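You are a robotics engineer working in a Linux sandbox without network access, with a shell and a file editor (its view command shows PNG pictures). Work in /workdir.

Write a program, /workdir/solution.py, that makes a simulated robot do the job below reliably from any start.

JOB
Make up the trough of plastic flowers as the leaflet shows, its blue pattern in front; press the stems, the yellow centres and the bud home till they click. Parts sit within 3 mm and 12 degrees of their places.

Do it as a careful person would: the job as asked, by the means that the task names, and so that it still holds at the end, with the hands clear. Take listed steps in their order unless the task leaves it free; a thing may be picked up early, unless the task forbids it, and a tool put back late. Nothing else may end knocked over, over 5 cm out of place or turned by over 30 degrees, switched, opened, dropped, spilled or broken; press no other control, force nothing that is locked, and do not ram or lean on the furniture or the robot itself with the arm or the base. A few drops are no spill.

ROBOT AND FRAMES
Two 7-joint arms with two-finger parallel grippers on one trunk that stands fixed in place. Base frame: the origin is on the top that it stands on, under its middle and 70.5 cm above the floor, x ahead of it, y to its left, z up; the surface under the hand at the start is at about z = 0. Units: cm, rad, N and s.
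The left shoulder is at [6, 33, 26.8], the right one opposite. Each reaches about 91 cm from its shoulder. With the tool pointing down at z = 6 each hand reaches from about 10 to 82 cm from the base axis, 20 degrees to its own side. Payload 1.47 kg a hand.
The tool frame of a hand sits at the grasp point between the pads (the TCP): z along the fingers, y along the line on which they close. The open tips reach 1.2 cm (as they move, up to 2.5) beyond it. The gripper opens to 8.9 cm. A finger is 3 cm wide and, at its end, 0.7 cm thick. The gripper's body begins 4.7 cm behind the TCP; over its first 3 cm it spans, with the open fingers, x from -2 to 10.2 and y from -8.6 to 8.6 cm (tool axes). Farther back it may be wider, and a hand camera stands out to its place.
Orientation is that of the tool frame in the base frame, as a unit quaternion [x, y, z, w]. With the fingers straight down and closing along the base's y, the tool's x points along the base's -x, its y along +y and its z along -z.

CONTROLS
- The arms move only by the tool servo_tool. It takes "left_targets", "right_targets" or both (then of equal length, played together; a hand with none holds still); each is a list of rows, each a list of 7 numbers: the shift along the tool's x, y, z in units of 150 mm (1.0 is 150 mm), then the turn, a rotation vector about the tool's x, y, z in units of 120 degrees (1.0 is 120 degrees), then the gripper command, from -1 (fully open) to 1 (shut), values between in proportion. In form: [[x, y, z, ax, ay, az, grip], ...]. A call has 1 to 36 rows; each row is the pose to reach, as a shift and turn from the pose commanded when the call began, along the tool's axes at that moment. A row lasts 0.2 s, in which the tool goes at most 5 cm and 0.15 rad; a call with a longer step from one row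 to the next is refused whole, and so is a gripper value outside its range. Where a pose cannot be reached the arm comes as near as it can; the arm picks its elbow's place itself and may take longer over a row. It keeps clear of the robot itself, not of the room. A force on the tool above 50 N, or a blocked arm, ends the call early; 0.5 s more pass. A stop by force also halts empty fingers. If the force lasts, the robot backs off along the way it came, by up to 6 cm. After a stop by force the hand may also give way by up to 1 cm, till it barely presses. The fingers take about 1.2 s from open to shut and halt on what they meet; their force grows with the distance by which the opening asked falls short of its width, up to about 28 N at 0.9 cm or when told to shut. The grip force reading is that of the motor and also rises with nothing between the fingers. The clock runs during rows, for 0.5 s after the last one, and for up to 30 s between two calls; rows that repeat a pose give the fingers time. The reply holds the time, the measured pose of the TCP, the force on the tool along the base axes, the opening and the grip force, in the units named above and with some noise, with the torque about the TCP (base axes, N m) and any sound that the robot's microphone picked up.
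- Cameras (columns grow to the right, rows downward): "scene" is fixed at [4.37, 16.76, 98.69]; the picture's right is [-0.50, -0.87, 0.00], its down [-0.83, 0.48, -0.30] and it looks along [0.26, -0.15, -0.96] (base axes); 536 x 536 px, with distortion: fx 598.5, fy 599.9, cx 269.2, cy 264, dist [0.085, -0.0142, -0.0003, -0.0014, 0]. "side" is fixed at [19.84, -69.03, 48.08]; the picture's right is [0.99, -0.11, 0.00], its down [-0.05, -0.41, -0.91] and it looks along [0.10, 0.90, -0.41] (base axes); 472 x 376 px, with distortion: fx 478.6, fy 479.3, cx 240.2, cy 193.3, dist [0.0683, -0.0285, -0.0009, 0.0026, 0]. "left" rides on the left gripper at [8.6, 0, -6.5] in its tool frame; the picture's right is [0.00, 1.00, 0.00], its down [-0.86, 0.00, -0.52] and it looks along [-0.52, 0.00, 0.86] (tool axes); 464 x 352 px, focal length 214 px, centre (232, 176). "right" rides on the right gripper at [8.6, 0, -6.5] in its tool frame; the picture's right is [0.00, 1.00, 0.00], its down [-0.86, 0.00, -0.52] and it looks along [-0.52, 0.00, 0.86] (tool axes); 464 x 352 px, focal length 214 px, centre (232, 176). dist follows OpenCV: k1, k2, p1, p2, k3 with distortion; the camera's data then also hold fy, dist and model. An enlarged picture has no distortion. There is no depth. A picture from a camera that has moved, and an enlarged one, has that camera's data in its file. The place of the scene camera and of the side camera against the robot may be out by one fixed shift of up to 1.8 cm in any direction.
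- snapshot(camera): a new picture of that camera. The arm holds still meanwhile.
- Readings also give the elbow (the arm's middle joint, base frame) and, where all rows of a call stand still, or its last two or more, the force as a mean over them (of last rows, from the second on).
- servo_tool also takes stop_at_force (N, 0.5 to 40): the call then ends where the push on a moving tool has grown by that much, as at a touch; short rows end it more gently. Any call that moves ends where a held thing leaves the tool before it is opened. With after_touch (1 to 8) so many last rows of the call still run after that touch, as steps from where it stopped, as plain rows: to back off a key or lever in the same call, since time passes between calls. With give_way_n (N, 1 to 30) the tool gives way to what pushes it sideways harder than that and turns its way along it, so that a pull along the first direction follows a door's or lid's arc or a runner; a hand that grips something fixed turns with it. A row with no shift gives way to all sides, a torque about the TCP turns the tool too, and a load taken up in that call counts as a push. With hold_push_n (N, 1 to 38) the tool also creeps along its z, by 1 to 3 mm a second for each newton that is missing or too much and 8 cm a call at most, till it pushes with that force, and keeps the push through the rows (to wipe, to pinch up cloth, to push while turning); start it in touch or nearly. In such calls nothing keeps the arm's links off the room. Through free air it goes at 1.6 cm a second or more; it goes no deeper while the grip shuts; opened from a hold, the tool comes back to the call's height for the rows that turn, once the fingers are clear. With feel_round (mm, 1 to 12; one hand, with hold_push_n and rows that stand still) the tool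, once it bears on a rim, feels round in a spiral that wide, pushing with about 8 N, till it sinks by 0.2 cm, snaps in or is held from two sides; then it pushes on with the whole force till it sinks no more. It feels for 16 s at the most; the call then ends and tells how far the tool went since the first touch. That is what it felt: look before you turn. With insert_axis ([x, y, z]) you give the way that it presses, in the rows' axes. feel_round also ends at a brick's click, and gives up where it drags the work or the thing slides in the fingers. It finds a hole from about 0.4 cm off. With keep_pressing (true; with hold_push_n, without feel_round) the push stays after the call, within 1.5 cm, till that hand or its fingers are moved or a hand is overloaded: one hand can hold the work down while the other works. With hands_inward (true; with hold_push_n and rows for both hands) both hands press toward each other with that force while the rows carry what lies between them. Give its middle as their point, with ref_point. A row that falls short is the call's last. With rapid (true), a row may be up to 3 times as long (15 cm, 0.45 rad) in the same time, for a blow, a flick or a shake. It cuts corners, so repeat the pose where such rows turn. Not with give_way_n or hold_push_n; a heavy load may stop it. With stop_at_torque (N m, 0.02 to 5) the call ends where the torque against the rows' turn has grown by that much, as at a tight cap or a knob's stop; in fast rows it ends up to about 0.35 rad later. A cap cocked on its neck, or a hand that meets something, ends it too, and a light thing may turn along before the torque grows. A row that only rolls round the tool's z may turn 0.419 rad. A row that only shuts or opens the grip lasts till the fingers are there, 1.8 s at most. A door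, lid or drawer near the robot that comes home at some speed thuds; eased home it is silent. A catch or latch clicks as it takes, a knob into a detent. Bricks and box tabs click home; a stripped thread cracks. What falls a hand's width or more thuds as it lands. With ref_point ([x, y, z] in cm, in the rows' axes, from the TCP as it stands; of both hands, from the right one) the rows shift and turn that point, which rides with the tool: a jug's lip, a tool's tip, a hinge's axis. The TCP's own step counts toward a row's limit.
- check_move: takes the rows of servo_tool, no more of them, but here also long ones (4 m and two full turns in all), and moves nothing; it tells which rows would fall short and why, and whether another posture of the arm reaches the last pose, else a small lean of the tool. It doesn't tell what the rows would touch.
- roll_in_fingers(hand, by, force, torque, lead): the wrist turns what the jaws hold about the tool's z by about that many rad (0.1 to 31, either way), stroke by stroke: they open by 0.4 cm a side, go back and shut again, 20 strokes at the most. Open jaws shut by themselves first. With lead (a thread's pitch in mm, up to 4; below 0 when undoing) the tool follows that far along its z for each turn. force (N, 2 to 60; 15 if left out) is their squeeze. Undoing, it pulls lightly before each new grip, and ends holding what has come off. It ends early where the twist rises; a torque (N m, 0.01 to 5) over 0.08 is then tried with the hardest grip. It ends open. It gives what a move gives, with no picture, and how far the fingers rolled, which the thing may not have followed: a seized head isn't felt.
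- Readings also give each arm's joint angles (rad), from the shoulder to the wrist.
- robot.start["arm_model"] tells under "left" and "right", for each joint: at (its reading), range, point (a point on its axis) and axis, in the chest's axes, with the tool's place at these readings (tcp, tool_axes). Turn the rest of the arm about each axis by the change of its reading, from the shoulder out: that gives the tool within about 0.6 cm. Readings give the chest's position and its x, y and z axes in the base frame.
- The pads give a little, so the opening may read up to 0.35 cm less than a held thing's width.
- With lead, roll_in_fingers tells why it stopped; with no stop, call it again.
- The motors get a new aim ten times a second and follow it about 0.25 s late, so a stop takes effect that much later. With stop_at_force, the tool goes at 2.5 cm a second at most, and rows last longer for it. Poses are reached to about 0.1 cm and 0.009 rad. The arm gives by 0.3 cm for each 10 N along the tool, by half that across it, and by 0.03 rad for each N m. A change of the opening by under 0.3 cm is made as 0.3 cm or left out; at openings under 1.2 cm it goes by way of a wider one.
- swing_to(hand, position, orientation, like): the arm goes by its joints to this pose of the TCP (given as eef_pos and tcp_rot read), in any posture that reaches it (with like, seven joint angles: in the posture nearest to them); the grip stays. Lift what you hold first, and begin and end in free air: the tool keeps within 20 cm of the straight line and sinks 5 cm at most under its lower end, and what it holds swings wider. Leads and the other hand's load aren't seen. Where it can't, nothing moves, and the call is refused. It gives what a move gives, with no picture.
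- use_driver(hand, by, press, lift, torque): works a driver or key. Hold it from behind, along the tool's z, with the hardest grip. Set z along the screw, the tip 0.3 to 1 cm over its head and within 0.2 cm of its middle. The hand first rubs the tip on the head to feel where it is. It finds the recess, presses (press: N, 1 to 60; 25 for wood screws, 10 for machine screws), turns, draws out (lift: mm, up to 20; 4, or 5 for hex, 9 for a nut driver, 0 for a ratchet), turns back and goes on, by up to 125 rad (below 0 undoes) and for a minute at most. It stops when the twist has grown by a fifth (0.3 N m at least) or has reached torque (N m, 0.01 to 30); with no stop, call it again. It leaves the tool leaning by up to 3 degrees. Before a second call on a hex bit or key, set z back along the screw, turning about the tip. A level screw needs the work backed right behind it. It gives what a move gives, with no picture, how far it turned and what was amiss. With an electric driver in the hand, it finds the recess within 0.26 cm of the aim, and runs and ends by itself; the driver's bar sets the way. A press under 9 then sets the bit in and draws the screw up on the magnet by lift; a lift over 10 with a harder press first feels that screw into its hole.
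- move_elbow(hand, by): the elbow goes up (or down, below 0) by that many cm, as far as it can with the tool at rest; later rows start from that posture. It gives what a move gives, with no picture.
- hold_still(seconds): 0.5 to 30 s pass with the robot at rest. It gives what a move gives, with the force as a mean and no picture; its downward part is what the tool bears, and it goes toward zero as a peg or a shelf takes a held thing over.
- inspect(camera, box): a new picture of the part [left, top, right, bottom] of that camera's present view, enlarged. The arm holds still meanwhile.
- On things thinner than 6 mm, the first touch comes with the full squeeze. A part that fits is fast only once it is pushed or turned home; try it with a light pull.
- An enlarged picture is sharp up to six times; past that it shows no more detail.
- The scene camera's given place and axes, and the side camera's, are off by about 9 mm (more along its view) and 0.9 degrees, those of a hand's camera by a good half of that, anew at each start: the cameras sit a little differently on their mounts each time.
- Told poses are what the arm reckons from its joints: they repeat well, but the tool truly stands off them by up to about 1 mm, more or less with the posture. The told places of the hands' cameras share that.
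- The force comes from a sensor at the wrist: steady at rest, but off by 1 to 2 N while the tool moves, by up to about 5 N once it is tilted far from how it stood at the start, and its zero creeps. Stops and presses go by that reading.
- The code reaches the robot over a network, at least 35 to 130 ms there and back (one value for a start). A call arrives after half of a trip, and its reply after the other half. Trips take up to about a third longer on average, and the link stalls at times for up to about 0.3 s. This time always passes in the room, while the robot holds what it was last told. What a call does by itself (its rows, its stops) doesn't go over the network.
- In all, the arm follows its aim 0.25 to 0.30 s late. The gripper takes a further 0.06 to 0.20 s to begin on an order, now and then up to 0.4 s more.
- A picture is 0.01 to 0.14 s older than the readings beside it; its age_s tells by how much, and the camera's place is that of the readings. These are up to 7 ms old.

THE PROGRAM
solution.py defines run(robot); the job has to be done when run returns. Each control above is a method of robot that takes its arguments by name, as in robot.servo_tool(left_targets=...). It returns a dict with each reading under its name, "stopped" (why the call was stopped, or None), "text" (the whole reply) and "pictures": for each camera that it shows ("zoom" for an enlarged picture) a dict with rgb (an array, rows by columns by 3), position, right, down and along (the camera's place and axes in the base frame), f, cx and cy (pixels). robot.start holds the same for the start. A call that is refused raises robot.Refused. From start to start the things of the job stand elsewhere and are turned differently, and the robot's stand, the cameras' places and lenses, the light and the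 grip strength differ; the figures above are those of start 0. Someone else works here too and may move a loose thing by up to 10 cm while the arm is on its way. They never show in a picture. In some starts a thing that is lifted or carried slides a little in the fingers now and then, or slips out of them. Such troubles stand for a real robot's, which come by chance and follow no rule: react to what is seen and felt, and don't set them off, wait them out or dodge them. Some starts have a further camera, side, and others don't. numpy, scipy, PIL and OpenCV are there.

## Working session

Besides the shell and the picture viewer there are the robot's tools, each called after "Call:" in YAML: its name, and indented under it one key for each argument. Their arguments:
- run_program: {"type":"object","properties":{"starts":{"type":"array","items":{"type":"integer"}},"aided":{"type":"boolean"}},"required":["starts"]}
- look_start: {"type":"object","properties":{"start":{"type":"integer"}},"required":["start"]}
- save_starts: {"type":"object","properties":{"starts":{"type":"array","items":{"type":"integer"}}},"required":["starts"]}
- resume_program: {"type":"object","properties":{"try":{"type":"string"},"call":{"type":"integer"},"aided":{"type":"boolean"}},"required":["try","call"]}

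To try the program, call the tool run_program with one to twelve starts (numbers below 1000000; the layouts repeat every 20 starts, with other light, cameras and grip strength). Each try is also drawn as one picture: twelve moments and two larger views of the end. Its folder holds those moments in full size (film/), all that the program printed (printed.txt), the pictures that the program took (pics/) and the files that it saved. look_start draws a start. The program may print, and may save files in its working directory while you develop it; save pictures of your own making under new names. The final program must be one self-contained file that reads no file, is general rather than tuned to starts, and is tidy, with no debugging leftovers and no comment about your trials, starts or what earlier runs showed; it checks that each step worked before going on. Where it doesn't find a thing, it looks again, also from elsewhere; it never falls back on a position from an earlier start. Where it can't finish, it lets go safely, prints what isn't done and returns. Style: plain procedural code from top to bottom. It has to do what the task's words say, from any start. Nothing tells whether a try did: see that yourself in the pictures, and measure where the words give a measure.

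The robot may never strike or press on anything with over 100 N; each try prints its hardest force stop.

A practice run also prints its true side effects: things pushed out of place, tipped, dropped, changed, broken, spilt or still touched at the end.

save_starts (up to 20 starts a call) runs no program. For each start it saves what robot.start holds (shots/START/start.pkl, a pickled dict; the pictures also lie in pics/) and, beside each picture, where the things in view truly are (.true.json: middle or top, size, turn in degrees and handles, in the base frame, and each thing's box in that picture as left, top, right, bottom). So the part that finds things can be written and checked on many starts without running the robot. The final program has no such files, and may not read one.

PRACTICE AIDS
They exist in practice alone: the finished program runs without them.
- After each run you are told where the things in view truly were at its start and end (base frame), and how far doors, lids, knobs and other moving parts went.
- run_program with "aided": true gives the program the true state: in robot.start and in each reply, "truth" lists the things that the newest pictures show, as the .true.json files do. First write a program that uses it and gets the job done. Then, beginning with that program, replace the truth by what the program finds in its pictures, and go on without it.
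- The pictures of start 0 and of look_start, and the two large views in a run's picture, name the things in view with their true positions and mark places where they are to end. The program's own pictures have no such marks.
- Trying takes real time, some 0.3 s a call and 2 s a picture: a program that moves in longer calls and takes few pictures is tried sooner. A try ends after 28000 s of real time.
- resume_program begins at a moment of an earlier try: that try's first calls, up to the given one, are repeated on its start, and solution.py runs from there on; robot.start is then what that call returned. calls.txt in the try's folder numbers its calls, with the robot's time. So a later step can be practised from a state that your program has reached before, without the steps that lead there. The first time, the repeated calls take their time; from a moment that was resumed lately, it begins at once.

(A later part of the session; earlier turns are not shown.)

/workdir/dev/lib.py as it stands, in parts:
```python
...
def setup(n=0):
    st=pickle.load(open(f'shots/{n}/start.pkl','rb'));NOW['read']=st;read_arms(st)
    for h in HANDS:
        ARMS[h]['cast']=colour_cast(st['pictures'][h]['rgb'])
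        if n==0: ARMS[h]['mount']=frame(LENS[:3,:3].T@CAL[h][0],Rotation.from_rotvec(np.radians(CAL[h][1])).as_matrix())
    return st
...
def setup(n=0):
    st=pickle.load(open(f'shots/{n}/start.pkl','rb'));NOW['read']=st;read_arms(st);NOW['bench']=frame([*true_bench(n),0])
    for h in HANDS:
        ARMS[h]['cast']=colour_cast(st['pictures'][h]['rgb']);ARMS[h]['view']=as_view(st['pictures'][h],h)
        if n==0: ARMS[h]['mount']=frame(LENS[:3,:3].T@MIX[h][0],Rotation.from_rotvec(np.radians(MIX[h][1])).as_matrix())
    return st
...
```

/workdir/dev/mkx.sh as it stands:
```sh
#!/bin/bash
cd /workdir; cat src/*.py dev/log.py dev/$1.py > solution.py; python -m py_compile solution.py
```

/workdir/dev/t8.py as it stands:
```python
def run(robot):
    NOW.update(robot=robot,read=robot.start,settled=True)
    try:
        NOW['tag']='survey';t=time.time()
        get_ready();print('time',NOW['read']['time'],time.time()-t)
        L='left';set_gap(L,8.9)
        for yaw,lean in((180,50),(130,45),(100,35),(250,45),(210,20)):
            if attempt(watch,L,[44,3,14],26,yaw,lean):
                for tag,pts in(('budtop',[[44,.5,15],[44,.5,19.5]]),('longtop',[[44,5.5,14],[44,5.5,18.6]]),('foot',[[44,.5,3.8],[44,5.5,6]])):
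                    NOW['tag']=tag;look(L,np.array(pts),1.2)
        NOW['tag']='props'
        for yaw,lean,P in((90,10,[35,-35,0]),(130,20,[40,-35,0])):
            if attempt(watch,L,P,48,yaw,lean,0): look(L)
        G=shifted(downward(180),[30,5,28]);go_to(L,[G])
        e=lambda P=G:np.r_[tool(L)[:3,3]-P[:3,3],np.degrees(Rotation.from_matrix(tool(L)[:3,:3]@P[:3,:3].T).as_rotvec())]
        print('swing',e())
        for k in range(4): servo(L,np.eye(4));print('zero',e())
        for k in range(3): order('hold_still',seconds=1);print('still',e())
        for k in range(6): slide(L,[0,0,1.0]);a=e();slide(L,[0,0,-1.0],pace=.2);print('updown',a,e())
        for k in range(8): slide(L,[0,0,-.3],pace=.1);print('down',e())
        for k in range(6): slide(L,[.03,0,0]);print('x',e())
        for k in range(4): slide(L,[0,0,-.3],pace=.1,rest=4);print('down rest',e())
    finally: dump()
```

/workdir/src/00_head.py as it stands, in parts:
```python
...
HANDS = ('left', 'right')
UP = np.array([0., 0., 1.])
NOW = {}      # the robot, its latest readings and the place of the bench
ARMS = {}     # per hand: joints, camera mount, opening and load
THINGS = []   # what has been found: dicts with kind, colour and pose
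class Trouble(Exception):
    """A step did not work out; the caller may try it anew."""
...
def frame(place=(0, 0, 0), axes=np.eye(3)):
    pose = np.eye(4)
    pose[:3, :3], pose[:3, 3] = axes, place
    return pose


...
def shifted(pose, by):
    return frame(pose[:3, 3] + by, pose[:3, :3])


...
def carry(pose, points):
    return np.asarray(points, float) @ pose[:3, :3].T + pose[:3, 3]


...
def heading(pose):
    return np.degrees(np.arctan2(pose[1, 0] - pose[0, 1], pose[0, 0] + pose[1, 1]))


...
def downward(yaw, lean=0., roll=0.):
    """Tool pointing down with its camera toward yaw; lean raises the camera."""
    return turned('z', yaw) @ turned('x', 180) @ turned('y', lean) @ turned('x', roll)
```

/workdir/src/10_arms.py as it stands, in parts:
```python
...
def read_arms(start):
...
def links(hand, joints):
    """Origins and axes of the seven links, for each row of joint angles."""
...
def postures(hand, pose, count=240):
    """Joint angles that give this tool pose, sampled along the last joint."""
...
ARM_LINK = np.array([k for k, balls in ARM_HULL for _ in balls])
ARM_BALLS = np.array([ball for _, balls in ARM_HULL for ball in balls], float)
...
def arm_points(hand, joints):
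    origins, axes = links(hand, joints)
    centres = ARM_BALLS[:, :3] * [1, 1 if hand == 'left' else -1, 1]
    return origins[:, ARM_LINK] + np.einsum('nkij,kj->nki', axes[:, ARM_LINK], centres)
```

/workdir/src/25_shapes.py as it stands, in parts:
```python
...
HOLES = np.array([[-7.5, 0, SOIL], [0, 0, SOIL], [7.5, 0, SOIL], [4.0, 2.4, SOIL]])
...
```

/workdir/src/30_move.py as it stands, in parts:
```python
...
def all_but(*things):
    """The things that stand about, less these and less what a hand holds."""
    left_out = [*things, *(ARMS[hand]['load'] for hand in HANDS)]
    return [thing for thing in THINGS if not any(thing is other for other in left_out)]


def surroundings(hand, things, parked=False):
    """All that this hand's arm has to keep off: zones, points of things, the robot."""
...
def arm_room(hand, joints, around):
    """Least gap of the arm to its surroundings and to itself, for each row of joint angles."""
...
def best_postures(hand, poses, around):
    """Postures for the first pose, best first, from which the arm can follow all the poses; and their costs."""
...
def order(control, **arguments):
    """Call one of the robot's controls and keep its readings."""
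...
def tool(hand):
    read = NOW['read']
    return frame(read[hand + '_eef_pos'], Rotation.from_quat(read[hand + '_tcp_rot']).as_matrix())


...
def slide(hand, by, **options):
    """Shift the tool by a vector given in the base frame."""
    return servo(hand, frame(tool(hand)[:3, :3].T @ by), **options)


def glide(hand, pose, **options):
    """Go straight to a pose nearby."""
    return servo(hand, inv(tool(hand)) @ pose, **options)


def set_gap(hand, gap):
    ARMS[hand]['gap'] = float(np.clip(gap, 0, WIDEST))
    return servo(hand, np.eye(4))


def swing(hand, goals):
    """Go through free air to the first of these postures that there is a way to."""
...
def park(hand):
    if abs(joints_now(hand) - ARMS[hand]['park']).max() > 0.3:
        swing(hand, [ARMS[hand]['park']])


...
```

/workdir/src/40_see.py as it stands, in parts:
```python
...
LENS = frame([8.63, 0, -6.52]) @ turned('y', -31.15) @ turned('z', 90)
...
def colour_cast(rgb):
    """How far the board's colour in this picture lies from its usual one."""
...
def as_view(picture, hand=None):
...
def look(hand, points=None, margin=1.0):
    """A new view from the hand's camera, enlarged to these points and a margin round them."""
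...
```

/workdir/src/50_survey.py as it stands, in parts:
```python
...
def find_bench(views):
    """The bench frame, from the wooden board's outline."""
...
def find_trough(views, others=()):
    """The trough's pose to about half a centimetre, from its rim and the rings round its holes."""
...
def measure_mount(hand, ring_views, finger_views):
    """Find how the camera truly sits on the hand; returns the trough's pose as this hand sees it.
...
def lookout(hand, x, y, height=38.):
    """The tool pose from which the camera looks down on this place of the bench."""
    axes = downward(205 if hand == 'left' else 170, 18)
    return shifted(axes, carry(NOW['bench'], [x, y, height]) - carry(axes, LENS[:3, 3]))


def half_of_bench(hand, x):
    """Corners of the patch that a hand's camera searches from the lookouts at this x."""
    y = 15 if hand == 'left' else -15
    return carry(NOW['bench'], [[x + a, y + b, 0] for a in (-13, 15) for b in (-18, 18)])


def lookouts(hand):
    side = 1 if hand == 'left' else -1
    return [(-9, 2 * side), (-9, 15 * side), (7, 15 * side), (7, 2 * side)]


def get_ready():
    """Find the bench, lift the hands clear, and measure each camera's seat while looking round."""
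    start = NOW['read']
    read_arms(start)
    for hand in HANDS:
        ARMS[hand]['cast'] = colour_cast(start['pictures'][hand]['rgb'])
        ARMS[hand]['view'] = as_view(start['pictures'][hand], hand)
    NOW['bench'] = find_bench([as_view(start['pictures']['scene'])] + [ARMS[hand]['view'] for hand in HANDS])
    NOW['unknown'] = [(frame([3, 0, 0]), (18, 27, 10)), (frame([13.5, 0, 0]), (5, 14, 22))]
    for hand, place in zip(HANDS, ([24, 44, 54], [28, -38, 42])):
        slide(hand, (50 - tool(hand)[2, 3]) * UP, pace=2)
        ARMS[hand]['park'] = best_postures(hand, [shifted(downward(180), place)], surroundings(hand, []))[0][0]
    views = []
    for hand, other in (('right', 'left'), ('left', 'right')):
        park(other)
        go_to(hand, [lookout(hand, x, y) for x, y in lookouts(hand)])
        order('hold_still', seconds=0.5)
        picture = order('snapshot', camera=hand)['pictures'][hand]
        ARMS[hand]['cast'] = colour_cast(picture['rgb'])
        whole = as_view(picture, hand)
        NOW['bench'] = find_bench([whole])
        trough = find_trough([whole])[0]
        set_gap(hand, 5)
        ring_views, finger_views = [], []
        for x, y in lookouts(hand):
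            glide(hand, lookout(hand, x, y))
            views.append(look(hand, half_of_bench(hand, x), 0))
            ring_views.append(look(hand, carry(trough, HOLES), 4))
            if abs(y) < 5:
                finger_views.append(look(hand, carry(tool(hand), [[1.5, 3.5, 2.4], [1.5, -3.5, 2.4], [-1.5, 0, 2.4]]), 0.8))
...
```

```bash
cd /workdir; cat dev/pfit.py; echo -----; cat dev/ml.py; echo -----; cat dev/tr.py; python dev/tr.py | head -80; ls shots/0/pics; head -c 3000 shots/0/pics/*scene*.true.json
```

```text
exec(open('/workdir/dev/lib.py').read())
def pfit(build,x0,colour,groups,sig=0.12,reaches=(.3,.3,.2,.15,.12,.1,.08,.06,.06),hide=None,show=True):
    """groups: list of (views, pose, doubt6, key) ; build(x,key)->pieces"""
    x0=np.array(x0,float);x=x0.copy();n=len(x);nv=sum(len(g[0]) for g in groups);d=np.zeros(6*len(groups)+3*nv)
    items=[(v,g) for g,G in enumerate(groups) for v in G[0]]
    def place(k,d):
        g=items[k][1];return shifted(nudged(groups[g][1],d[6*g:6*g+6]),d[6*len(groups)+3*k:][:3])
    for reach in reaches:
        obs=[]
        for k,(v,g) in enumerate(items):
            form=shape(build(x,groups[g][3]));P=place(k,d);pts,ac,ed,sh=outline(v,form,P,300)
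            m=(hide or (lambda v,p:in_sight(v,p,())))(v,carry(P,pts));pts,ac,ed,sh=pts[m],ac[m],ed[m],sh[m]
            u,z=pixels(v,carry(P,pts));s=z/v['f'];gap,ok=find_edges(v,colour,u,ac,int(max(3,reach/s.mean())))
            obs.append((ed[ok],sh[ok],ac[ok],(u+gap[:,None]*ac)[ok],s[ok]))
        def res(y,split=False):
            d=y[n:];out=[];P=[np.vstack([p for p,_ in build(y[:n],G[3])]) for G in groups]
            for k,((v,g),(ed,sh,ac,u,s)) in enumerate(zip(items,obs)):
                out.append(((pixels(v,carry(place(k,d),P[g][ed[:,0]]*(1-sh)+P[g][ed[:,1]]*sh))[0]-u)*ac).sum(1)*s)
            if split: return out
            r=np.concatenate(out)/max(0.015,reach/5);r=np.sign(r)*np.sqrt(np.log1p(r*r))
            pr=[d[6*g:6*g+6]/np.r_[G[2][:3],np.radians(G[2][3:])] for g,G in enumerate(groups)]
            return np.r_[r,(y[:n]-x0)/sig,np.ravel(pr),d[6*len(groups):]/DRIFT]
        y=least_squares(res,np.r_[x,d],max_nfev=6).x;x,d=y[:n],y[n:]
    print('med mm',[round(float(np.median(abs(r)))*10,2) for r in res(y,True)]);print('x',x.round(3).tolist())
    for g,G in enumerate(groups): print(G[3],ps(nudged(G[1],d[6*g:6*g+6])))
    if show: sheet([draw(v,shape(build(x,groups[g][3])),place(k,d)) for k,(v,g) in enumerate(items)][:12],4)
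    return x,d
DRIFT=0.02
-----
import sys,re,pickle,cv2,numpy as np
# usage: ml.py log.pkl regex out cols scale
L=pickle.load(open(sys.argv[1],'rb')); pat=sys.argv[2]; out=sys.argv[3]; cols=int(sys.argv[4]); sc=float(sys.argv[5])
gam=float(sys.argv[6]) if len(sys.argv)>6 else 1
ims=[]
for i,d in enumerate(L):
    if not re.match(pat,d['tag']): continue
    im=(255*(d['rgb'][:,:,::-1]/255.)**gam).astype(np.uint8)
    im=cv2.resize(im,None,fx=sc,fy=sc,interpolation=cv2.INTER_CUBIC if sc>1 else cv2.INTER_AREA)
    cv2.putText(im,f"{i} {d['tag']}",(3,14),0,0.5,(0,255,255),1); ims.append(im)
H=max(i.shape[0] for i in ims);W=max(i.shape[1] for i in ims)
ims=[np.pad(i,((0,H-i.shape[0]),(0,W-i.shape[1]),(0,0))) for i in ims]
while len(ims)%cols: ims.append(ims[0]*0)
cv2.imwrite(out,np.vstack([np.hstack(ims[j:j+cols]) for j in range(0,len(ims),cols)]))
-----
import json,glob
for i in range(20):
    d={}
    for f in glob.glob(f'shots/{i}/pics/*.true.json'):
        for t in json.load(open(f))['things']:
            d[(t['name'],tuple(t['centre']))]=t
    tr=[t for t in d.values() if 'trough' in t['name']][0]
    print('==',i,len(d))
    print('; '.join(f"{t['name'].replace(' petal cup','').replace('flower ','')} {t['centre']} y{t['yaw']:.0f}"+(f" T{t['tilt']}" if t['tilt'] else '') for k,t in sorted(d.items())))
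== 0 16
green calyx [17.7, 18.4, 0.6] y-109; green calyx [38.6, 14.6, 1.4] y44; green calyx [44.1, 20.6, 1.4] y-63; large orange [43.4, -17.5, 2.0] y9; large pink [33.5, -14.8, 2.0] y-90; large red [19.7, -15.1, 2.0] y63; leaf pair [26.8, 32.0, 1.7] y-34; leaf pair [33.5, 30.5, 1.7] y-90; leaf pair [42.5, 30.5, 1.7] y-90; long green stem [44.0, 5.5, 9.7] y0; short green stem [44.0, 10.5, 6.7] y0; small orange [44.3, -4.6, 1.8] y23; small pink [36.1, -8.1, 1.8] y-5; small red [17.5, -5.8, 1.1] y-162 T16; white trough [30.5, 8.0, 4.2] y-90; yellow centre [16.3, 27.9, 0.8] y-163 T90
== 1 16
green calyx [29.0, 35.6, 1.4] y-172; green calyx [38.6, 30.3, 1.4] y-101; green calyx [44.5, 33.0, 1.4] y-90; large orange [42.5, -4.8, 2.0] y-90; large pink [30.5, -5.4, 2.0] y-4; large red [19.1, -7.0, 2.0] y88; leaf pair [23.2, 41.5, 1.7] y87; leaf pair [33.5, 40.5, 1.7] y-90; leaf pair [42.5, 40.5, 1.7] y-90; long green stem [44.0, 15.5, 9.7] y0; short green stem [44.0, 20.5, 6.7] y0; small orange [44.5, 2.8, 1.8] y-90; small pink [39.2, 13.2, 1.8] y83; small red [17.5, 6.2, 1.1] y43 T16; white trough [30.5, 18.0, 4.2] y-90; yellow centre [16.8, 36.7, 0.8] y-177 T90
== 2 16
green calyx [18.2, 29.9, 0.6] y165; green calyx [39.5, 27.5, 1.4] y81; green calyx [44.4, 30.0, 1.4] y-5; large orange [42.5, -4.8, 2.0] y-90; large pink [33.5, -4.8, 2.0] y-90; large red [24.5, -4.8, 2.0] y-90; leaf pair [18.1, 39.7, 0.9] y-178 T6; leaf pair [33.5, 40.5, 1.7] y-90; leaf pair [42.5, 40.5, 1.7] y-90; long green stem [44.0, 15.5, 9.7] y0; short green stem [44.0, 20.5, 6.7] y0; small orange [44.5, 2.8, 1.8] y-90; small pink [34.2, 2.5, 1.8] y11; small red [19.2, 5.5, 1.8] y-123; white trough [30.5, 18.0, 4.2] y-90; yellow centre [23.3, 10.7, 1.6] y-134 T90
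== 3 16
green calyx [26.5, 28.0, 1.4] y-90; green calyx [39.1, 22.1, 1.4] y100; green calyx [44.5, 28.0, 1.4] y-90; large orange [42.5, -9.8, 2.0] y-90; large pink [35.3, -9.9, 2.0] y-93; large red [17.5, -9.5, 1.3] y40 T18; leaf pair [25.6, 37.8, 1.7] y-4; leaf pair [33.5, 35.5, 1.7] y-90; leaf pair [42.5, 35.5, 1.7] y-90; long green stem [44.0, 10.5, 9.7] y0; short green stem [44.0, 15.5, 6.7] y0; small orange [44.5, -2.2, 1.8] y-90; small pink [35.5, -2.2, 1.8] y-90; small red [21.6, 2.1, 1.8] y-70; white trough [30.5, 13.0, 4.2] y-90; yellow centre [26.6, 32.3, 1.6] y-134 T90
== 4 16
green calyx [15.9, 30.6, 1.4] y174; green calyx [33.2, 43.9, 1.4] y87; green calyx [39.5, 38.0, 1.4] y-90; large orange [37.5, 0.2, 2.0] y-90; large pink [28.5, 0.2, 2.0] y-90; large red [14.9, 0.6, 2.0] y5; leaf pair [19.5, 45.5, 1.7] y-90; leaf pair [28.5, 45.5, 1.7] y-90; leaf pair [37.5, 45.5, 1.7] y-90; long green stem [39.0, 20.5, 9.7] y0; short green stem [39.0, 25.5, 6.7] y0; small orange [39.5, 7.8, 1.8] y-90; small pink [33.9, 8.5, 1.8] y-76; small red [23.6, 7.6, 1.8] y-130; white trough [25.5, 23.0, 4.2] y-90; yellow centre [16.8, 35.8, 1.6] y-124 T90
== 5 16
green calyx [16.3, 17.1, 1.4] y-73; green calyx [32.9, -1.0, 1.4] y104; green calyx [39.5, 23.0, 1.4] y-90; large orange [37.5, -14.8, 2.0] y-90; large pink [28.5, -14.8, 2.0] y-90; large red [19.7, -16.3, 2.0] y-69; leaf pair [19.5, 30.5, 1.7] y-90; leaf pair [28.5, 30.5, 1.7] y-90; leaf pair [37.5, 30.5, 1.7] y-90; long green stem [39.0, 5.5, 9.7] y0; short green stem [39.0, 10.5, 6.7] y0; small orange [39.5, -7.2, 1.8] y-90; small pink [30.5, -7.2, 1.8] y-90; small red [24.5, -7.7, 1.8] y77; white trough [25.5, 8.0, 4.2] y-90; yellow centre [22.7, 21.9, 1.6] y-145 T87
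== 6 16
green calyx [26.5, 33.0, 1.4] y-90; green calyx [39.2, 28.9, 1.4] y26; green calyx [44.5, 33.0, 1.4] y-90; large orange [42.5, -4.8, 2.0] y-90; large pink [33.5, -4.8, 2.0] y-90; large red [20.0, -6.8, 2.0] y-77; leaf pair [21.0, 41.6, 1.7] y83; leaf pair [33.5, 40.5, 1.7] y-90; leaf pair [42.5, 40.5, 1.7] y-90; long green stem [44.0, 15.5, 9.7] y0; short green stem [44.0, 20.5, 6.7] y0; small orange [44.5, 2.8, 1.8] y-90; small pink [33.0, 3.1, 1.8] y-94; small red [21.3, 19.7, 1.8] y151; white trough [30.5, 18.0, 4.2] y-90; yellow centre [26.5, 38.1, 1.6] y169 T90
== 7 16
green calyx [17.8, 23.6, 0.6] y-107; green calyx [37.8, 29.7, 1.4] y-6; green calyx [44.5, 28.0, 1.4] y-90; large orange [42.5, -9.8, 2.0] y-90; large pink [33.5, -9.8, 2.0] y-90; large red [24.5, -9.8, 2.0] y-90; leaf pair [24.5, 35.5, 1.7] y-90; leaf pair [33.5, 35.5, 1.7] y-90; leaf pair [42.5, 35.5, 1.7] y-90; long green stem [44.0, 10.5, 9.7] y0; short green stem [44.0, 15.5, 6.7] y0; small orange [44.5, -2.2, 1.8] y-90; small pink [35.5, -2.2, 1.8] y-90; small red [23.8, -1.2, 1.8] y-85; white trough [30.5, 13.0, 4.2] y-90; yellow centre [27.9, 31.9, 1.6] y-133 T90
== 8 16
green calyx [17.7, 17.4, 0.6] y-71; green calyx [39.0, 17.2, 1.4] y-137; green calyx [45.6, 25.4, 1.4] y71; large orange [42.5, -9.8, 2.0] y-90; large pink [33.5, -9.8, 2.0] y-90; large red [24.5, -9.8, 2.0] y-90; leaf pair [27.0, 35.3, 1.7] y9; leaf pair [33.5, 35.5, 1.7] y-90; leaf pair [42.5, 35.5, 1.7] y-90; long green stem [44.0, 10.5, 9.7] y0; short green stem [44.0, 15.5, 6.7] y0; small orange [44.5, -2.2, 1.8] y-90; small pink [35.5, -2.2, 1.8] y-90; small red [21.2, 0.9, 1.8] y167; white trough [30.5, 13.0, 4.2] y-90; yellow centre [23.9, 7.7, 1.6] y95 T87
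== 9 16
green calyx [18.1, 5.5, 0.9] y120 T35; green calyx [39.6, 2.0, 1.4] y56; green calyx [44.5, 23.0, 1.4] y-90; large orange [42.5, -14.8, 2.0] y-90; large pink [33.5, -14.8, 2.0] y-90; large red [18.0, -16.1, 1.5] y36 T23; leaf pair [24.5, 30.5, 1.7] y-90; leaf pair [33.5, 30.5, 1.7] y-90; leaf pair [42.5, 30.5, 1.7] y-90; long green stem [44.0, 5.5, 9.7] y0; short green stem [44.0, 10.5, 6.7] y0; small orange [44.5, -5.6, 1.8] y-13; small pink [35.5, -7.2, 1.8] y-90; small red [18.3, -4.0, 1.5] y-65 T33; white trough [30.5, 8.0, 4.2] y-90; yellow centre [25.4, 24.5, 1.6] y122 T90
== 10 16
green calyx [26.5, 28.0, 1.4] y-90; green calyx [39.9, 10.1, 1.4] y124; green calyx [44.5, 28.0, 1.4] y-90; large orange [42.5, -9.8, 2.0] y-90; large pink [33.5, -9.8, 2.0] y-90; large red [24.5, -9.8, 2.0] y-90; leaf pair [17.7, 36.2, 0.9] y-29 T1; leaf pair [24.5, 35.5, 1.7] y-90; leaf pair [42.5, 35.5, 1.7] y-90; long green stem [44.0, 10.5, 9.7] y0; short green stem [44.0, 15.5, 6.7] y0; small orange [44.5, -2.2, 1.8] y-90; small pink [38.9, -1.7, 1.8] y-168; small red [31.2, -2.8, 1.8] y-47; white trough [30.5, 13.0, 4.2] y-90; yellow centre [18.0, 11.9, 0.8] y92 T90
== 11 16
green calyx [29.2, 23.4, 1.4] y-120; green calyx [40.0, 6.9, 1.4] y-93; green calyx [46.0, 30.1, 1.4] y-66; large orange [41.9, -17.4, 2.0] y-86; large pink [33.5, -14.8, 2.0] y-90; large red [24.5, -14.8, 2.0] y-90; leaf pair [24.5, 30.5, 1.7] y-90; leaf pair [33.5, 30.5, 1.7] y-90; leaf pair [41.4, 31.1, 1.7] y90; long green stem [44.0, 5.5, 9.7] y0; short green stem [44.0, 10.5, 6.7] y0; small orange [45.0, -5.0, 1.8] y55; small pink [35.5, -7.2, 1.8] y-90; small red [20.8, 18.2, 1.8] y77; white trough [30.5, 8.0, 4.2] y-90; yellow centre [20.1, -6.9, 1.6] y-100 T90
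== 12 16
green calyx [18.2, 17.5, 0.9] y-155 T38; green calyx [37.2, 27.4, 1.4] y-139; green calyx [44.5, 28.0, 1.4] y-90; large orange [42.5, -9.8, 2.0] y-90; large pink [31.1, -10.2, 2.0] y117; large red [21.1, -9.7, 2.0] y-22; leaf pair [25.6, 36.5, 1.7] y-67; leaf pair [33.5, 35.5, 1.7] y-90; leaf pair [42.5, 35.5, 1.7] y-90; long green stem [44.0, 10.5, 9.7] y0; short green stem [44.0, 15.5, 6.7] y0; small orange [44.5, -2.2, 1.8] y-90; small pink [39.1, 12.3, 1.8] y-103; small red [20.3, -2.4, 1.8] y89; white trough [30.5, 13.0, 4.2] y-90; yellow centre [23.5, 4.6, 1.6] y-140 T90
== 13 16
green calyx [20.3, 26.8, 1.4] y56; green calyx [37.0, 29.0, 1.4] y42; green calyx [44.5, 28.0, 1.4] y-90; large orange [42.5, -9.8, 2.0] y-90; large pink [29.5, -10.8, 2.0] y-123; large red [19.6, -9.5, 2.0] y-105; leaf pair [20.5, 36.4, 1.7] y-156; leaf pair [30.0, 35.7, 1.7] y139; leaf pair [42.5, 35.5, 1.7] y-90; long green stem [44.0, 10.5, 9.7] y0; short green stem [44.0, 15.5, 6.7] y0; small orange [44.5, -2.2, 1.8] y-90; small pink [38.5, 14.4, 1.8] y-166; small red [21.2, 7.7, 1.8] y-175; white trough [30.5, 13.0, 4.2] y-90; yellow centre [23.0, 20.6, 1.6] y-175 T87
== 14 16
green calyx [18.0, 23.0, 1.0] y-169 T49; green calyx [38.8, 16.7, 1.4] y164; green calyx [44.5, 28.0, 1.4] y-90; large orange [43.6, -11.9, 2.0] y-122; large pink [33.5, -9.8, 2.0] y-90; large red [24.5, -9.8, 2.0] y-90; leaf pair [16.8, 35.0, 1.0] y-80 T76; leaf pair [33.5, 35.5, 1.7] y-90; leaf pair [42.5, 35.5, 1.7] y-90; long green stem [44.0, 10.5, 9.7] y0; short green stem [44.0, 15.5, 6.7] y0; small orange [44.5, -2.2, 1.8] y-90; small pink [38.1, -2.1, 1.8] y149; small red [22.7, 3.5, 1.8] y177; white trough [30.5, 13.0, 4.2] y-90; yellow centre [21.5, -2.0, 1.6] y-133 T90
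== 15 16
green calyx [13.1, 22.0, 0.6] y38; green calyx [28.9, 23.4, 1.4] y-173; green calyx [39.5, 23.0, 1.4] y-90; large orange [37.5, -14.8, 2.0] y-90; large pink [28.5, -14.8, 2.0] y-90; large red [15.1, -16.0, 2.0] y87; leaf pair [21.1, 30.3, 1.7] y22; leaf pair [28.5, 30.5, 1.7] y-90; leaf pair [37.5, 30.5, 1.7] y-90; long green stem [39.0, 5.5, 9.7] y0; short green stem [39.0, 10.5, 6.7] y0; small orange [39.5, -7.2, 1.8] y-90; small pink [32.9, -4.2, 1.8] y12; small red [24.4, -7.7, 1.8] y142; white trough [19.9, 10.7, 4.2] y-177; yellow centre [23.9, 24.3, 1.6] y-171 T90
== 16 16
green calyx [23.0, 22.7, 1.4] y112; green calyx [38.2, 26.0, 1.4] y110; green calyx [45.2, 26.5, 1.4] y35; large orange [42.7, -11.9, 2.0] y-41; large pink [33.5, -9.8, 2.0] y-90; large red [24.5, -9.8, 2.0] y-90; leaf pair [21.3, 36.1, 1.7] y82; leaf pair [33.5, 35.5, 1.7] y-90; leaf pair [42.5, 35.5, 1.7] y-90; long green stem [44.0, 10.5, 9.7] y0; short green stem [44.0, 15.5, 6.7] y0; small orange [45.7, -2.9, 1.8] y-173; small pink [38.0, 10.8, 1.8] y93; small red [19.2, 3.1, 1.8] y106; white trough [30.5, 13.0, 4.2] y-90; yellow centre [19.4, -4.3, 1.6] y81 T85
== 17 16
green calyx [19.3, 29.8, 1.4] y62; green calyx [34.1, 28.4, 1.4] y153; green calyx [44.5, 28.0, 1.4] y-90; large orange [49.2, -13.0, 1.5] y5 T21; large pink [32.7, -10.7, 2.0] y11; large red [24.5, -9.8, 2.0] y-90; leaf pair [27.8, 36.6, 1.7] y125; leaf pair [33.5, 35.5, 1.7] y-90; leaf pair [42.5, 35.5, 1.7] y-90; long green stem [44.0, 10.5, 9.7] y0; short green stem [44.0, 15.5, 6.7] y0; small orange [44.5, -2.2, 1.8] y-90; small pink [32.9, -2.7, 1.8] y-33; small red [25.4, -2.9, 1.8] y106; white trough [30.5, 13.0, 4.2] y-90; yellow centre [25.6, 26.4, 1.6] y121 T90
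== 18 16
green calyx [29.6, 43.4, 1.4] y90; green calyx [33.2, 37.8, 1.4] y133; green calyx [45.7, 34.8, 1.4] y77; large orange [42.5, 0.2, 2.0] y-90; large pink [33.5, 0.2, 2.0] y-90; large red [24.5, 0.2, 2.0] y-90; leaf pair [17.5, 46.2, 0.9] y25; leaf pair [33.5, 45.5, 1.7] y-90; leaf pair [39.6, 46.3, 1.7] y132; long green stem [44.0, 20.5, 9.7] y0; short green stem [44.0, 25.5, 6.7] y0; small orange [44.5, 7.8, 1.8] y-90; small pink [35.5, 7.8, 1.8] y-90; small red [17.5, 33.9, 1.1] y-148 T18; white trough [30.5, 23.0, 4.2] y-90; yellow centre [20.2, 41.1, 1.6] y-106 T90
== 19 16
green calyx [23.5, 10.0, 1.4] y5; green calyx [39.3, 5.1, 1.4] y-94; green calyx [44.5, 23.0, 1.4] y-90; large orange [46.1, -17.6, 2.0] y87; large pink [33.5, -14.8, 2.0] y-90; large red [24.5, -14.8, 2.0] y-90; leaf pair [21.3, 30.2, 1.7] y-113; leaf pair [29.8, 30.0, 1.7] y-28; leaf pair [42.5, 30.5, 1.7] y-90; long green stem [44.0, 5.5, 9.7] y0; short green stem [44.0, 10.5, 6.7] y0; small orange [45.5, -10.7, 1.8] y-164; small pink [39.1, -0.8, 1.8] y-166; small red [18.1, 0.6, 1.4] y-143 T28; white trough [30.5, 8.0, 4.2] y-90; yellow centre [19.4, -7.6, 1.6] y-102 T90
000_left.json
000_left.png
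000_left.true.json
000_right.json
000_right.png
000_right.true.json
000_scene.json
000_scene.png
000_scene.true.json
000_side.json
000_side.png
000_side.true.json
{"time_s": 0.0, "things": [{"name": "white flower trough", "centre": [30.5, 8.0, 4.2], "size": [21.5, 8.2, 6.8], "yaw": -90.0, "tilt": 0, "foot_top_z": [0.8, 7.6], "box": [163, 232, 303, 345]}, {"name": "leaf pair", "centre": [26.8, 32.0, 1.7], "size": [7.2, 2.3, 1.7], "yaw": -34.0, "tilt": 0, "foot_top_z": [0.8, 2.5], "box": [104, 365, 123, 412]}, {"name": "green calyx", "centre": [17.7, 18.4, 0.6], "size": [3.1, 3.1, 1.2], "yaw": -109.0, "tilt": 0, "foot_top_z": [0.0, 1.2], "box": [208, 383, 230, 405]}, {"name": "large red petal cup", "centre": [19.7, -15.1, 2.0], "size": [6.0, 5.7, 2.3], "yaw": 63.0, "tilt": 0, "foot_top_z": [0.8, 3.1], "box": [371, 259, 407, 294]}, {"name": "small red petal cup", "centre": [17.5, -5.8, 1.1], "size": [4.1, 3.9, 1.9], "yaw": -162.0, "tilt": 16, "foot_top_z": [-0.5, 2.7], "box": [336, 306, 360, 331]}, {"name": "leaf pair", "centre": [33.5, 30.5, 1.7], "size": [7.2, 2.3, 1.7], "yaw": -90.0, "tilt": 0, "foot_top_z": [0.8, 2.5], "box": [83, 333, 124, 360]}, {"name": "green calyx", "centre": [38.6, 14.6, 1.4], "size": [3.1, 3.1, 1.2], "yaw": 44.0, "tilt": 0, "foot_top_z": [0.8, 2.0], "box": [167, 262, 188, 282]}, {"name": "large pink petal cup", "centre": [33.5, -14.8, 2.0], "size": [6.0, 5.7, 2.3], "yaw": -90.0, "tilt": 0, "foot_top_z": [0.8, 3.1], "box": [324, 193, 359, 227]}, {"name": "small pink petal cup", "centre": [36.1, -8.1, 1.8], "size": [4.1, 3.9, 1.9], "yaw": -5.0, "tilt": 0, "foot_top_z": [0.8, 2.7], "box": [288, 207, 312, 230]}, {"name": "leaf pair", "centre": [42.5, 30.5, 1.7], "size": [7.2, 2.3, 1.7], "yaw": -90.0, "tilt": 0, "foot_top_z": [0.8, 2.5], "box": [58, 287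, 99, 313]}, {"name": "green calyx", "centre": [44.1, 20.6, 1.4], "size": [3.1, 3.1, 1.2], "yaw": -63.0, "tilt": 0, "foot_top_z": [0.8, 2.0], "box": [120, 254, 141, 273]}, {"name": "large orange petal cup", "centre": [43.4, -17.5, 2.0], "size": [6.0, 5.7, 2.3], "yaw": 9.0, "tilt": 0, "foot_top_z": [0.8, 3.1], "box": [308, 143, 341, 175]}, {"name": "small orange petal cup", "centre": [44.3, -4.6, 1.8], "size": [4.1, 3.9, 1.9], "yaw": 23.0, "tilt": 0, "foot_top_z": [0.8, 2.7], "box": [247, 178, 270, 201]}, {"name": "short green stem", "centre": [44.0, 10.5, 6.7], "size": [1.4, 1.4, 11.8], "yaw": 0.0, "tilt": 0, "foot_top_z": [0.8, 12.6]}, {"name": "yellow flower centre", "centre": [16.3, 27.9, 0.8], "size": [1.6, 1.6, 2.0], "yaw": -163.0, "tilt": 90, "foot_top_z": [-0.3, 1.9], "box": [162, 428, 176, 443]}, {"name": "long green stem", "centre": [44.0, 5.5, 9.7], "size": [1.4, 1.4, 17.8], "yaw": 0.0, "tilt": 0, "foot_top_z": [0.8, 18.6], "box": [198, 176, 212, 220]}]}
```

View /workdir/start0/pics/000_scene.png

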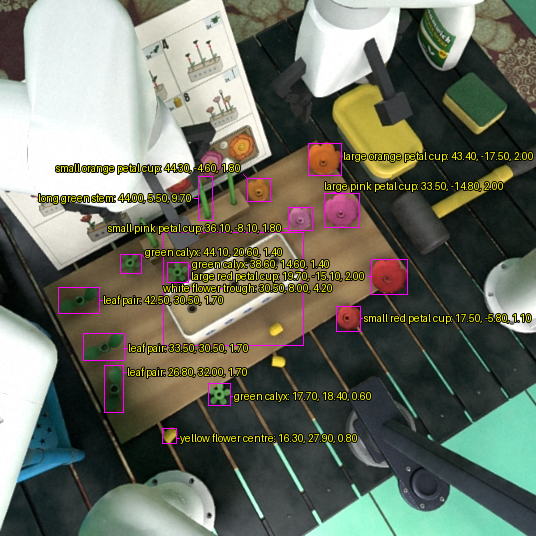

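```bash
cd /workdir; cat dev/dry.py | head -40; cat > /tmp/a.py <<'E'
exec(open('/workdir/dev/lib.py').read())
for n in (0,4,5,18):
    setup(n);NOW['unknown']=[(frame([3, 0, 0]), (18, 27, 10)), (frame([13.5, 0, 0]), (5, 14, 22))]
    for place,yaw,lean in (([24,44,54],180,0),([20,56,55],180,0),([20,56,55],60,0),([20,56,55],240,0),([12,62,55],60,0),([12,62,55],240,0),([20,60,55],60,25),([20,60,55],240,-25)):
        q,c=best_postures('left',[shifted(downward(yaw,lean),place)],surroundings('left',[]))
        if not len(q): print(n,place,yaw,'none');continue
        ARMS['left']['park']=q[0]
        r,d=best_postures('right',[lookout('right',x,y) for x,y in lookouts('right')],surroundings('right',[],True))
        print(n,place,yaw,lean,q[0].round(2),c[0].round(1),links('left',q[0])[0][0,2].round(0),len(r),d[:1])
E
python /tmp/a.py
```

```text
import sys,pickle,runpy,numpy as np,os
from scipy.spatial.transform import Rotation as Rot
G=runpy.run_path('solution.py');G=G['run'].__globals__
st=pickle.load(open(f'shots/{sys.argv[1] if len(sys.argv)>1 else 0}/start.pkl','rb'))
class Mock:
    Refused=type('Refused',(Exception,),{})
    def __init__(s): s.start=st; s.r={k:v for k,v in st.items() if k not in('pictures','arm_model')}; s.r['stopped']=None; s.r['text']=''
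    def put(s,h,p,R,like):
        Q=G['postures'](h,G['frame'](p,R),1440)
        if not len(Q): print('UNREACHABLE',h,p); return
        q=Q[np.argmin(((Q-like)**2).sum(1))]
        s.r=dict(s.r); s.r[h+'_eef_pos']=list(np.round(p,2)); s.r[h+'_tcp_rot']=list(Rot.from_matrix(R).as_quat()); s.r[h+'_joint angles']=list(q)
    def swing_to(s,hand,position,orientation,like=None):
        s.put(hand,np.array(position),Rot.from_quat(orientation).as_matrix(),np.array(like)); s.r['time']+=3; return s.r
    def servo_tool(s,left_targets=None,right_targets=None,**kw):
        for h,rows in(('left',left_targets),('right',right_targets)):
            if rows is None: continue
            assert len(rows)<=36
            p0=np.array(s.r[h+'_eef_pos']);R0=Rot.from_quat(s.r[h+'_tcp_rot']).as_matrix();last=np.zeros(7)
            for row in map(np.array,rows):
                assert np.linalg.norm((row-last)[:3])*15<=5 and np.linalg.norm((row-last)[3:6])*2.0944<=0.15; last=row
                s.put(h,p0+R0@row[:3]*15,R0@Rot.from_rotvec(row[3:6]*2.0944).as_matrix(),np.array(s.r[h+'_joint angles']))
            s.r[h+'_finger_gap']=(1-row[6])*4.45; s.r['time']+=0.2*len(rows)+0.5
        return s.r
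    def hold_still(s,seconds): return s.r
    def inspect(s,camera,box):
        assert 0<=box[0]<box[2]<=464 and 0<=box[1]<box[3]<=352,box
        return dict(pictures=dict(zoom=st['pictures'][camera]))
    def snapshot(s,camera): return dict(pictures={camera:st['pictures'][camera]})
os.chdir('/tmp'); G['run'](Mock())
0 [24, 44, 54] 180 0 [ 1.23 -0.93 -0.42  1.51 -0.54  2.45 -2.6 ] 1.2 [ 1. 53. 48.] 17 [2.785]
0 [20, 56, 55] 180 0 [-0.95 -0.4  -0.04  1.44 -0.02  2.09  2.14] 1.3 [ 2. 28. 56.] 17 [2.785]
0 [20, 56, 55] 60 0 [-1.02 -0.4  -0.    1.44 -0.    2.09  0.03] 0.9 [ 3. 28. 56.] 17 [2.785]
0 [20, 56, 55] 240 0 [ 0.22 -0.59 -0.57  1.41 -0.38  2.21 -2.6 ] 1.2 [-6. 39. 54.] 17 [2.785]
0 [12, 62, 55] 60 0 [-1.39 -0.32  0.02  1.38  0.01  2.08 -0.33] 1.0 [ 5. 29. 56.] 17 [2.785]
0 [12, 62, 55] 240 0 [ 0.89 -0.97 -0.48  1.23 -0.92  2.65 -2.34] 1.6 [-6. 51. 47.] 17 [2.785]
0 [20, 60, 55] 60 25 [-1.04 -0.69 -0.03  1.83 -0.01  1.57 -0.03] 0.9 [-2. 20. 53.] 17 [2.785]
0 [20, 60, 55] 240 -25 [ 0.06 -0.87 -0.38  1.78 -0.62  1.8  -2.6 ] 1.2 [-13.  36.  49.] 17 [2.785]
4 [24, 44, 54] 180 0 [-0.54 -0.58 -0.    1.6  -0.    2.12  2.6 ] 0.3 [-4. 27. 54.] 0 []
4 [20, 56, 55] 180 0 [-0.95 -0.4  -0.04  1.44 -0.02  2.09  2.14] 0.5 [ 2. 28. 56.] 0 []
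4 [20, 56, 55] 60 0 [-1.02 -0.4  -0.    1.44 -0.    2.09  0.03] 0.8 [ 3. 27. 56.] 0 []
4 [20, 56, 55] 240 0 [-2.35 -0.62  0.59  1.41  0.42  2.23  2.6 ] 1.4 [18. 25. 53.] 0 []
4 [12, 62, 55] 60 0 [-1.4  -0.32  0.02  1.38  0.01  2.08 -0.33] 0.9 [ 5. 29. 56.] 0 []
4 [12, 62, 55] 240 0 [-2.11 -0.38  0.45  1.37  0.19  2.1   2.6 ] 1.0 [11. 29. 56.] 0 []
4 [20, 60, 55] 60 25 [-1.04 -0.69 -0.03  1.83 -0.01  1.57 -0.03] 0.6 [-2. 20. 53.] 0 []
4 [20, 60, 55] 240 -25 [-2.07 -0.81  0.34  1.79  0.54  1.75  2.6 ] 1.0 [16. 18. 51.] 0 []
5 [24, 44, 54] 180 0 [-0.54 -0.58 -0.    1.6  -0.    2.12  2.6 ] 1.3 [-4. 27. 54.] 35 [1.875]
5 [20, 56, 55] 180 0 [-0.95 -0.4  -0.04  1.44 -0.02  2.09  2.14] 1.3 [ 2. 28. 56.] 35 [1.875]
5 [20, 56, 55] 60 0 [-1.02 -0.4  -0.    1.44 -0.    2.09  0.03] 0.9 [ 3. 28. 56.] 35 [1.875]
5 [20, 56, 55] 240 0 [ 0.22 -0.59 -0.57  1.41 -0.38  2.21 -2.6 ] 1.2 [-6. 39. 54.] 35 [1.875]
5 [12, 62, 55] 60 0 [-1.21 -0.32 -0.1   1.38 -0.04  2.08 -0.28] 1.0 [ 4. 29. 56.] 35 [1.875]
5 [12, 62, 55] 240 0 [ 0.55 -0.81 -0.64  1.29 -0.71  2.42 -2.6 ] 1.6 [-8. 45. 50.] 35 [1.875]
5 [20, 60, 55] 60 25 [-1.04 -0.69 -0.03  1.83 -0.01  1.57 -0.03] 0.9 [-2. 20. 53.] 35 [1.875]
5 [20, 60, 55] 240 -25 [ 0.06 -0.87 -0.38  1.78 -0.61  1.8  -2.6 ] 1.1 [-13.  36.  49.] 35 [1.875]
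18 [24, 44, 54] 180 0 [-0.54 -0.58 -0.    1.6  -0.    2.12  2.6 ] 0.3 [-4. 27. 54.] 0 []
18 [20, 56, 55] 180 0 [-0.95 -0.4  -0.04  1.44 -0.02  2.09  2.14] 0.5 [ 2. 28. 56.] 0 []
18 [20, 56, 55] 60 0 [-1.02 -0.4  -0.    1.44 -0.    2.09  0.03] 0.7 [ 3. 28. 56.] 0 []
18 [20, 56, 55] 240 0 [-2.35 -0.62  0.59  1.41  0.42  2.23  2.6 ] 1.4 [18. 25. 53.] 0 []
18 [12, 62, 55] 60 0 [-1.4  -0.32  0.02  1.38  0.01  2.08 -0.33] 0.9 [ 5. 29. 56.] 0 []
18 [12, 62, 55] 240 0 [-2.11 -0.38  0.45  1.37  0.19  2.1   2.6 ] 1.0 [11. 29. 56.] 0 []
18 [20, 60, 55] 60 25 [-1.04 -0.69 -0.03  1.83 -0.01  1.57 -0.03] 0.6 [-2. 20. 53.] 0 []
18 [20, 60, 55] 240 -25 [-2.07 -0.81  0.34  1.79  0.54  1.75  2.6 ] 1.0 [16. 18. 51.] 0 []
```

```bash
cd /workdir; cat > /tmp/a.py <<'E'
exec(open('/workdir/dev/lib.py').read())
for n in (4,18,1):
    setup(n);NOW['unknown']=[(frame([3, 0, 0]), (18, 27, 10)), (frame([13.5, 0, 0]), (5, 14, 22))]
    ARMS['left']['park']=best_postures('left',[shifted(downward(60),[20,56,55])],surroundings('left',[]))[0][0]
    A=surroundings('right',[],True)
    for x,y in lookouts('right'):
        P=lookout('right',x,y);q=postures('right',P,120);r=arm_room('right',q,A) if len(q) else [0]
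        print(n,x,y,P[:3,3],len(q),np.max(r), q[np.argmax(r)].round(2) if len(q) else '')
        if len(q):
            pts=arm_points('right',q[np.argmax(r)])[0]
            d=cdist(pts,A['robot'][:,:3])-A['robot'][:,3]-ARM_BALLS[:,3:4]
            far=ARM_LINK>=4
            i,j=np.unravel_index(d[far].argmin(),d[far].shape);print('   robot',d[far].min(),pts[far][i],A['robot'][j])
E
python /tmp/a.py
```

```text
4 -9 -2 [22.599 19.925 29.132] 91 4.0 [ 0.89  1.82  2.94  1.39 -2.08  2.59 -1.08]
   robot 9.743719120963506 [27.371 19.083 44.045] [10.991 25.83  35.102  5.5  ]
4 -9 -15 [22.599  6.925 29.132] 99 4.0 [ 0.46  0.63  0.98  1.29  2.94 -1.49  1.54]
   robot 8.890993404523634 [24.222 14.621 54.997] [ 7.71  24.363 55.864  5.5  ]
4 7 -15 [38.599  6.925 29.132] 95 4.0 [ 0.91  1.83 -2.9   1.5  -2.92  2.97 -1.89]
   robot 27.69523960231545 [35.791 -2.906 36.785] [10.991 25.83  35.102  5.5  ]
4 7 -2 [38.599 19.925 29.132] 44 4.0 [ 0.76  1.5   2.87  0.73 -2.32  2.42 -1.64]
   robot 24.162330837610632 [43.371 19.083 44.045] [10.991 25.83  35.102  5.5  ]
18 -9 -2 [27.599 19.925 29.132] 85 4.0 [ 0.83  1.76  2.93  1.26 -2.14  2.57 -1.24]
   robot 14.058190983722605 [32.371 19.083 44.045] [10.976 25.861 35.102  5.5  ]
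18 -9 -15 [27.599  6.925 29.132] 80 4.0 [ 0.6   1.95  2.94  1.7  -1.65  2.72 -0.88]
   robot 20.37679615539904 [32.371  6.083 44.045] [10.976 25.861 35.102  5.5  ]
18 7 -15 [43.599  6.925 29.132] 74 4.0 [ 1.04  1.66 -2.69  1.26  2.61  2.82 -2.45]
   robot 25.33081219413293 [34.839 -0.223 39.547] [10.976 25.861 35.102  5.5  ]
18 7 -2 [43.599 19.925 29.132] 0 0 
1 -9 -2 [27.599 14.925 29.132] 93 4.0 [ 0.72  1.85  2.9   1.46 -1.92  2.62 -1.08]
   robot 15.8965479715325 [32.371 14.083 44.045] [10.985 25.852 35.101  5.5  ]
1 -9 -15 [27.599  1.925 29.132] 92 4.0 [ 0.98  0.43 -0.18  1.38 -2.81 -1.53  0.93]
   robot 18.29462437757371 [29.061  5.369 55.205] [ 7.703 24.37  55.86   5.5  ]
1 7 -15 [43.599  1.925 29.132] 99 4.0 [ 1.04  1.71 -2.68  1.41  2.39  2.9  -2.7 ]
   robot 26.393579894548015 [34.814 -1.732 39.316] [10.985 25.852 35.101  5.5  ]
1 7 -2 [43.599 14.925 29.132] 53 4.0 [ 1.02  1.48 -2.63  0.82  2.75  2.56 -2.19]
   robot 23.717183078972102 [34.539  2.134 41.411] [10.985 25.852 35.101  5.5  ]
```

```bash
cd /workdir; python - <<'E'
import re
s=open('src/50_survey.py').read()
a=s.index('def half_of_bench');
s=s[:a]+'''def half_of_bench(hand, x):
    """Corners of the patch that a hand's camera searches from the lookouts at this x."""
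    y = 15 if hand == 'left' else -15
    return carry(NOW['bench'], [[x + a, y + b, 0] for a in (-13, 15) for b in (-18, 18)])


def go_to_lookouts(hand):
    """Bring the hand to the first of four lookouts over its half of the bench, and list them."""
    side = 1 if hand == 'left' else -1
    for aside in (0, 6, 12, 18):
        places = [(x, side * (y + aside)) for x, y in ((-9, 2), (-9, 15), (7, 15), (7, 2))]
        goals = best_postures(hand, [lookout(hand, x, y) for x, y in places], surroundings(hand, all_but()))[0]
        if len(goals):
            swing(hand, goals)
            return places
    raise Trouble(f'the {hand} hand cannot get over the bench')


def get_ready():
    """Find the bench, lift the hands clear, and measure each camera's seat while looking round."""
    start = NOW['read']
    read_arms(start)
    for hand in HANDS:
        ARMS[hand]['cast'] = colour_cast(start['pictures'][hand]['rgb'])
        ARMS[hand]['view'] = as_view(start['pictures'][hand], hand)
    NOW['bench'] = find_bench([as_view(start['pictures']['scene'])] + [ARMS[hand]['view'] for hand in HANDS])
    NOW['unknown'] = [(frame([3, 0, 0]), (18, 27, 10)), (frame([13.5, 0, 0]), (5, 14, 22))]
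    for hand, place in zip(HANDS, ([22, 52, 55], [28, -38, 42])):
        slide(hand, (50 - tool(hand)[2, 3]) * UP, pace=2)
        ARMS[hand]['park'] = best_postures(hand, [shifted(downward(150), place)], surroundings(hand, []))[0][0]
    views = []
    for hand, other in (('right', 'left'), ('left', 'right')):
        park(other)
        places = go_to_lookouts(hand)
        order('hold_still', seconds=0.5)
        picture = order('snapshot', camera=hand)['pictures'][hand]
        ARMS[hand]['cast'] = colour_cast(picture['rgb'])
        whole = as_view(picture, hand)
        NOW['bench'] = find_bench([whole])
        trough = find_trough([whole])[0]
        set_gap(hand, 5)
        ring_views, finger_views = [], []
        for k, (x, y) in enumerate(places):
            glide(hand, lookout(hand, x, y))
            views.append(look(hand, half_of_bench(hand, x), 0))
            ring_views.append(look(hand, carry(trough, HOLES), 4))
            if k % 3 == 0:
                finger_views.append(look(hand, carry(tool(hand), [[1.5, 3.5, 2.4], [1.5, -3.5, 2.4], [-1.5, 0, 2.4]]), 0.8))
        trough = measure_mount(hand, ring_views, finger_views)
        print(hand, LENS[:3, :3] @ ARMS[hand]['mount'][:3, 3], np.degrees(Rotation.from_matrix(ARMS[hand]['mount'][:3, :3]).as_rotvec()), trough[:3, 3], heading(trough))
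    return views, trough
'''
open('src/50_survey.py','w').write(s)
s=open('dev/t8.py').read()
s=s.replace("get_ready();print","views,tr=get_ready();NOW['unknown']=[];THINGS.append(dict(kind='trough',pose=tr));B=NOW['bench'];THINGS.extend(dict(kind=k,pose=B@frame([13.5,y,.8])) for k,y in(('rack',0),('medium',7.5),('short',2.5),('long',-2.5),('bud',-7.5)));print")
open('dev/t8.py','w').write(s)
E
bash dev/mkx.sh t8; for n in 0 4 18; do python dev/mock.py $n 2>&1 | grep -v "not home\|^zero\|^still\|^updown\|^down\|^x "; done
```

```text
   MOCK mount left [ 0.49 -0.25  0.04] [ 0.01 -0.67 -0.06]
   MOCK mount right [ 0.32 -0.44 -0.03] [-0.09  0.12  0.3 ]
right [ 0.33 -0.41 -0.03] [-0.14  0.01  0.27] [30.51  7.94  0.78] -89.97651389586896
left [ 0.48 -0.26  0.03] [ 0.06 -0.6  -0.08] [30.48  8.02  0.81] -89.94292638455265
time 39.20000000000003 8.490281343460083
FAIL no room
FAIL there is no free way for the left arm
FAIL there is no free way for the left arm
FAIL no room
FAIL no room
swing [ 0.  0.  0. -0.  0.  0.]
MOCK start 0: 19 bad, robot time 96, pics 28, calls 73, cpu 10, trough [30.5  8.   0.8] -90
   MOCK mount left [-0.27 -0.67 -0.3 ] [-0.25 -0.19 -0.19]
   MOCK mount right [-0.24  0.13  0.46] [-0.52 -0.   -0.26]
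right [-0.23  0.15  0.47] [-0.58 -0.09 -0.26] [25.52 22.96  0.76] -89.99549380950474
left [-0.28 -0.68 -0.31] [-0.17 -0.13 -0.21] [25.47 23.01  0.81] -89.94181455664788
time 33.199999999999974 8.605421543121338
FAIL no room
FAIL no room
FAIL there is no free way for the left arm
FAIL no room
FAIL no room
swing [ 0.  0.  0. -0.  0.  0.]
MOCK start 4: 19 bad, robot time 84, pics 28, calls 69, cpu 9, trough [25.5 23.   0.8] -90
   MOCK mount left [-0.11  0.18  0.38] [ 0.15  0.31 -0.15]
   MOCK mount right [-0.12 -0.   -0.07] [ 0.   -0.22  0.04]
right [-0.11  0.02 -0.06] [-0.08 -0.33  0.02] [30.53 22.95  0.75] -89.98757035308121
left [-0.11  0.16  0.38] [ 0.1   0.4  -0.17] [30.52 23.04  0.79] -89.93413286754975
time 33.39999999999998 8.198178052902222
FAIL no room
FAIL no room
FAIL there is no free way for the left arm
FAIL no room
FAIL no room
swing [ 0.  0.  0. -0.  0.  0.]
MOCK start 18: 19 bad, robot time 84, pics 28, calls 69, cpu 9, trough [30.5 23.   0.8] -90
```

```bash
cd /workdir; sed -i 's/((180,50),(130,45),(100,35),(250,45),(210,20))/((0,85),(-40,95),(30,80),(-20,65),(180,-15))/; s/((90,10,\[35,-35,0\]),(130,20,\[40,-35,0\]))/((90,10,[35,-35,0]),(-60,55,[40,-35,0]),(-110,55,[30,-35,0]))/' dev/t8.py; bash dev/mkx.sh t8; python dev/mock.py 0 2>&1 | grep -v "not home\|^zero\|^still\|^updown\|^down\|^x "
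```

```text
   MOCK mount left [ 0.49 -0.25  0.04] [ 0.01 -0.67 -0.06]
   MOCK mount right [ 0.32 -0.44 -0.03] [-0.09  0.12  0.3 ]
right [ 0.33 -0.41 -0.03] [-0.14  0.01  0.27] [30.51  7.94  0.78] -89.97651389586896
left [ 0.48 -0.26  0.03] [ 0.06 -0.6  -0.08] [30.48  8.02  0.81] -89.94292638455265
time 39.20000000000003 8.060924768447876
FAIL there is no free way for the left arm
FAIL no room
FAIL there is no free way for the left arm
FAIL there is no free way for the left arm
FAIL no room
swing [ 0.  0.  0. -0.  0.  0.]
MOCK start 0: 19 bad, robot time 96, pics 27, calls 74, cpu 9, trough [30.5  8.   0.8] -90
```

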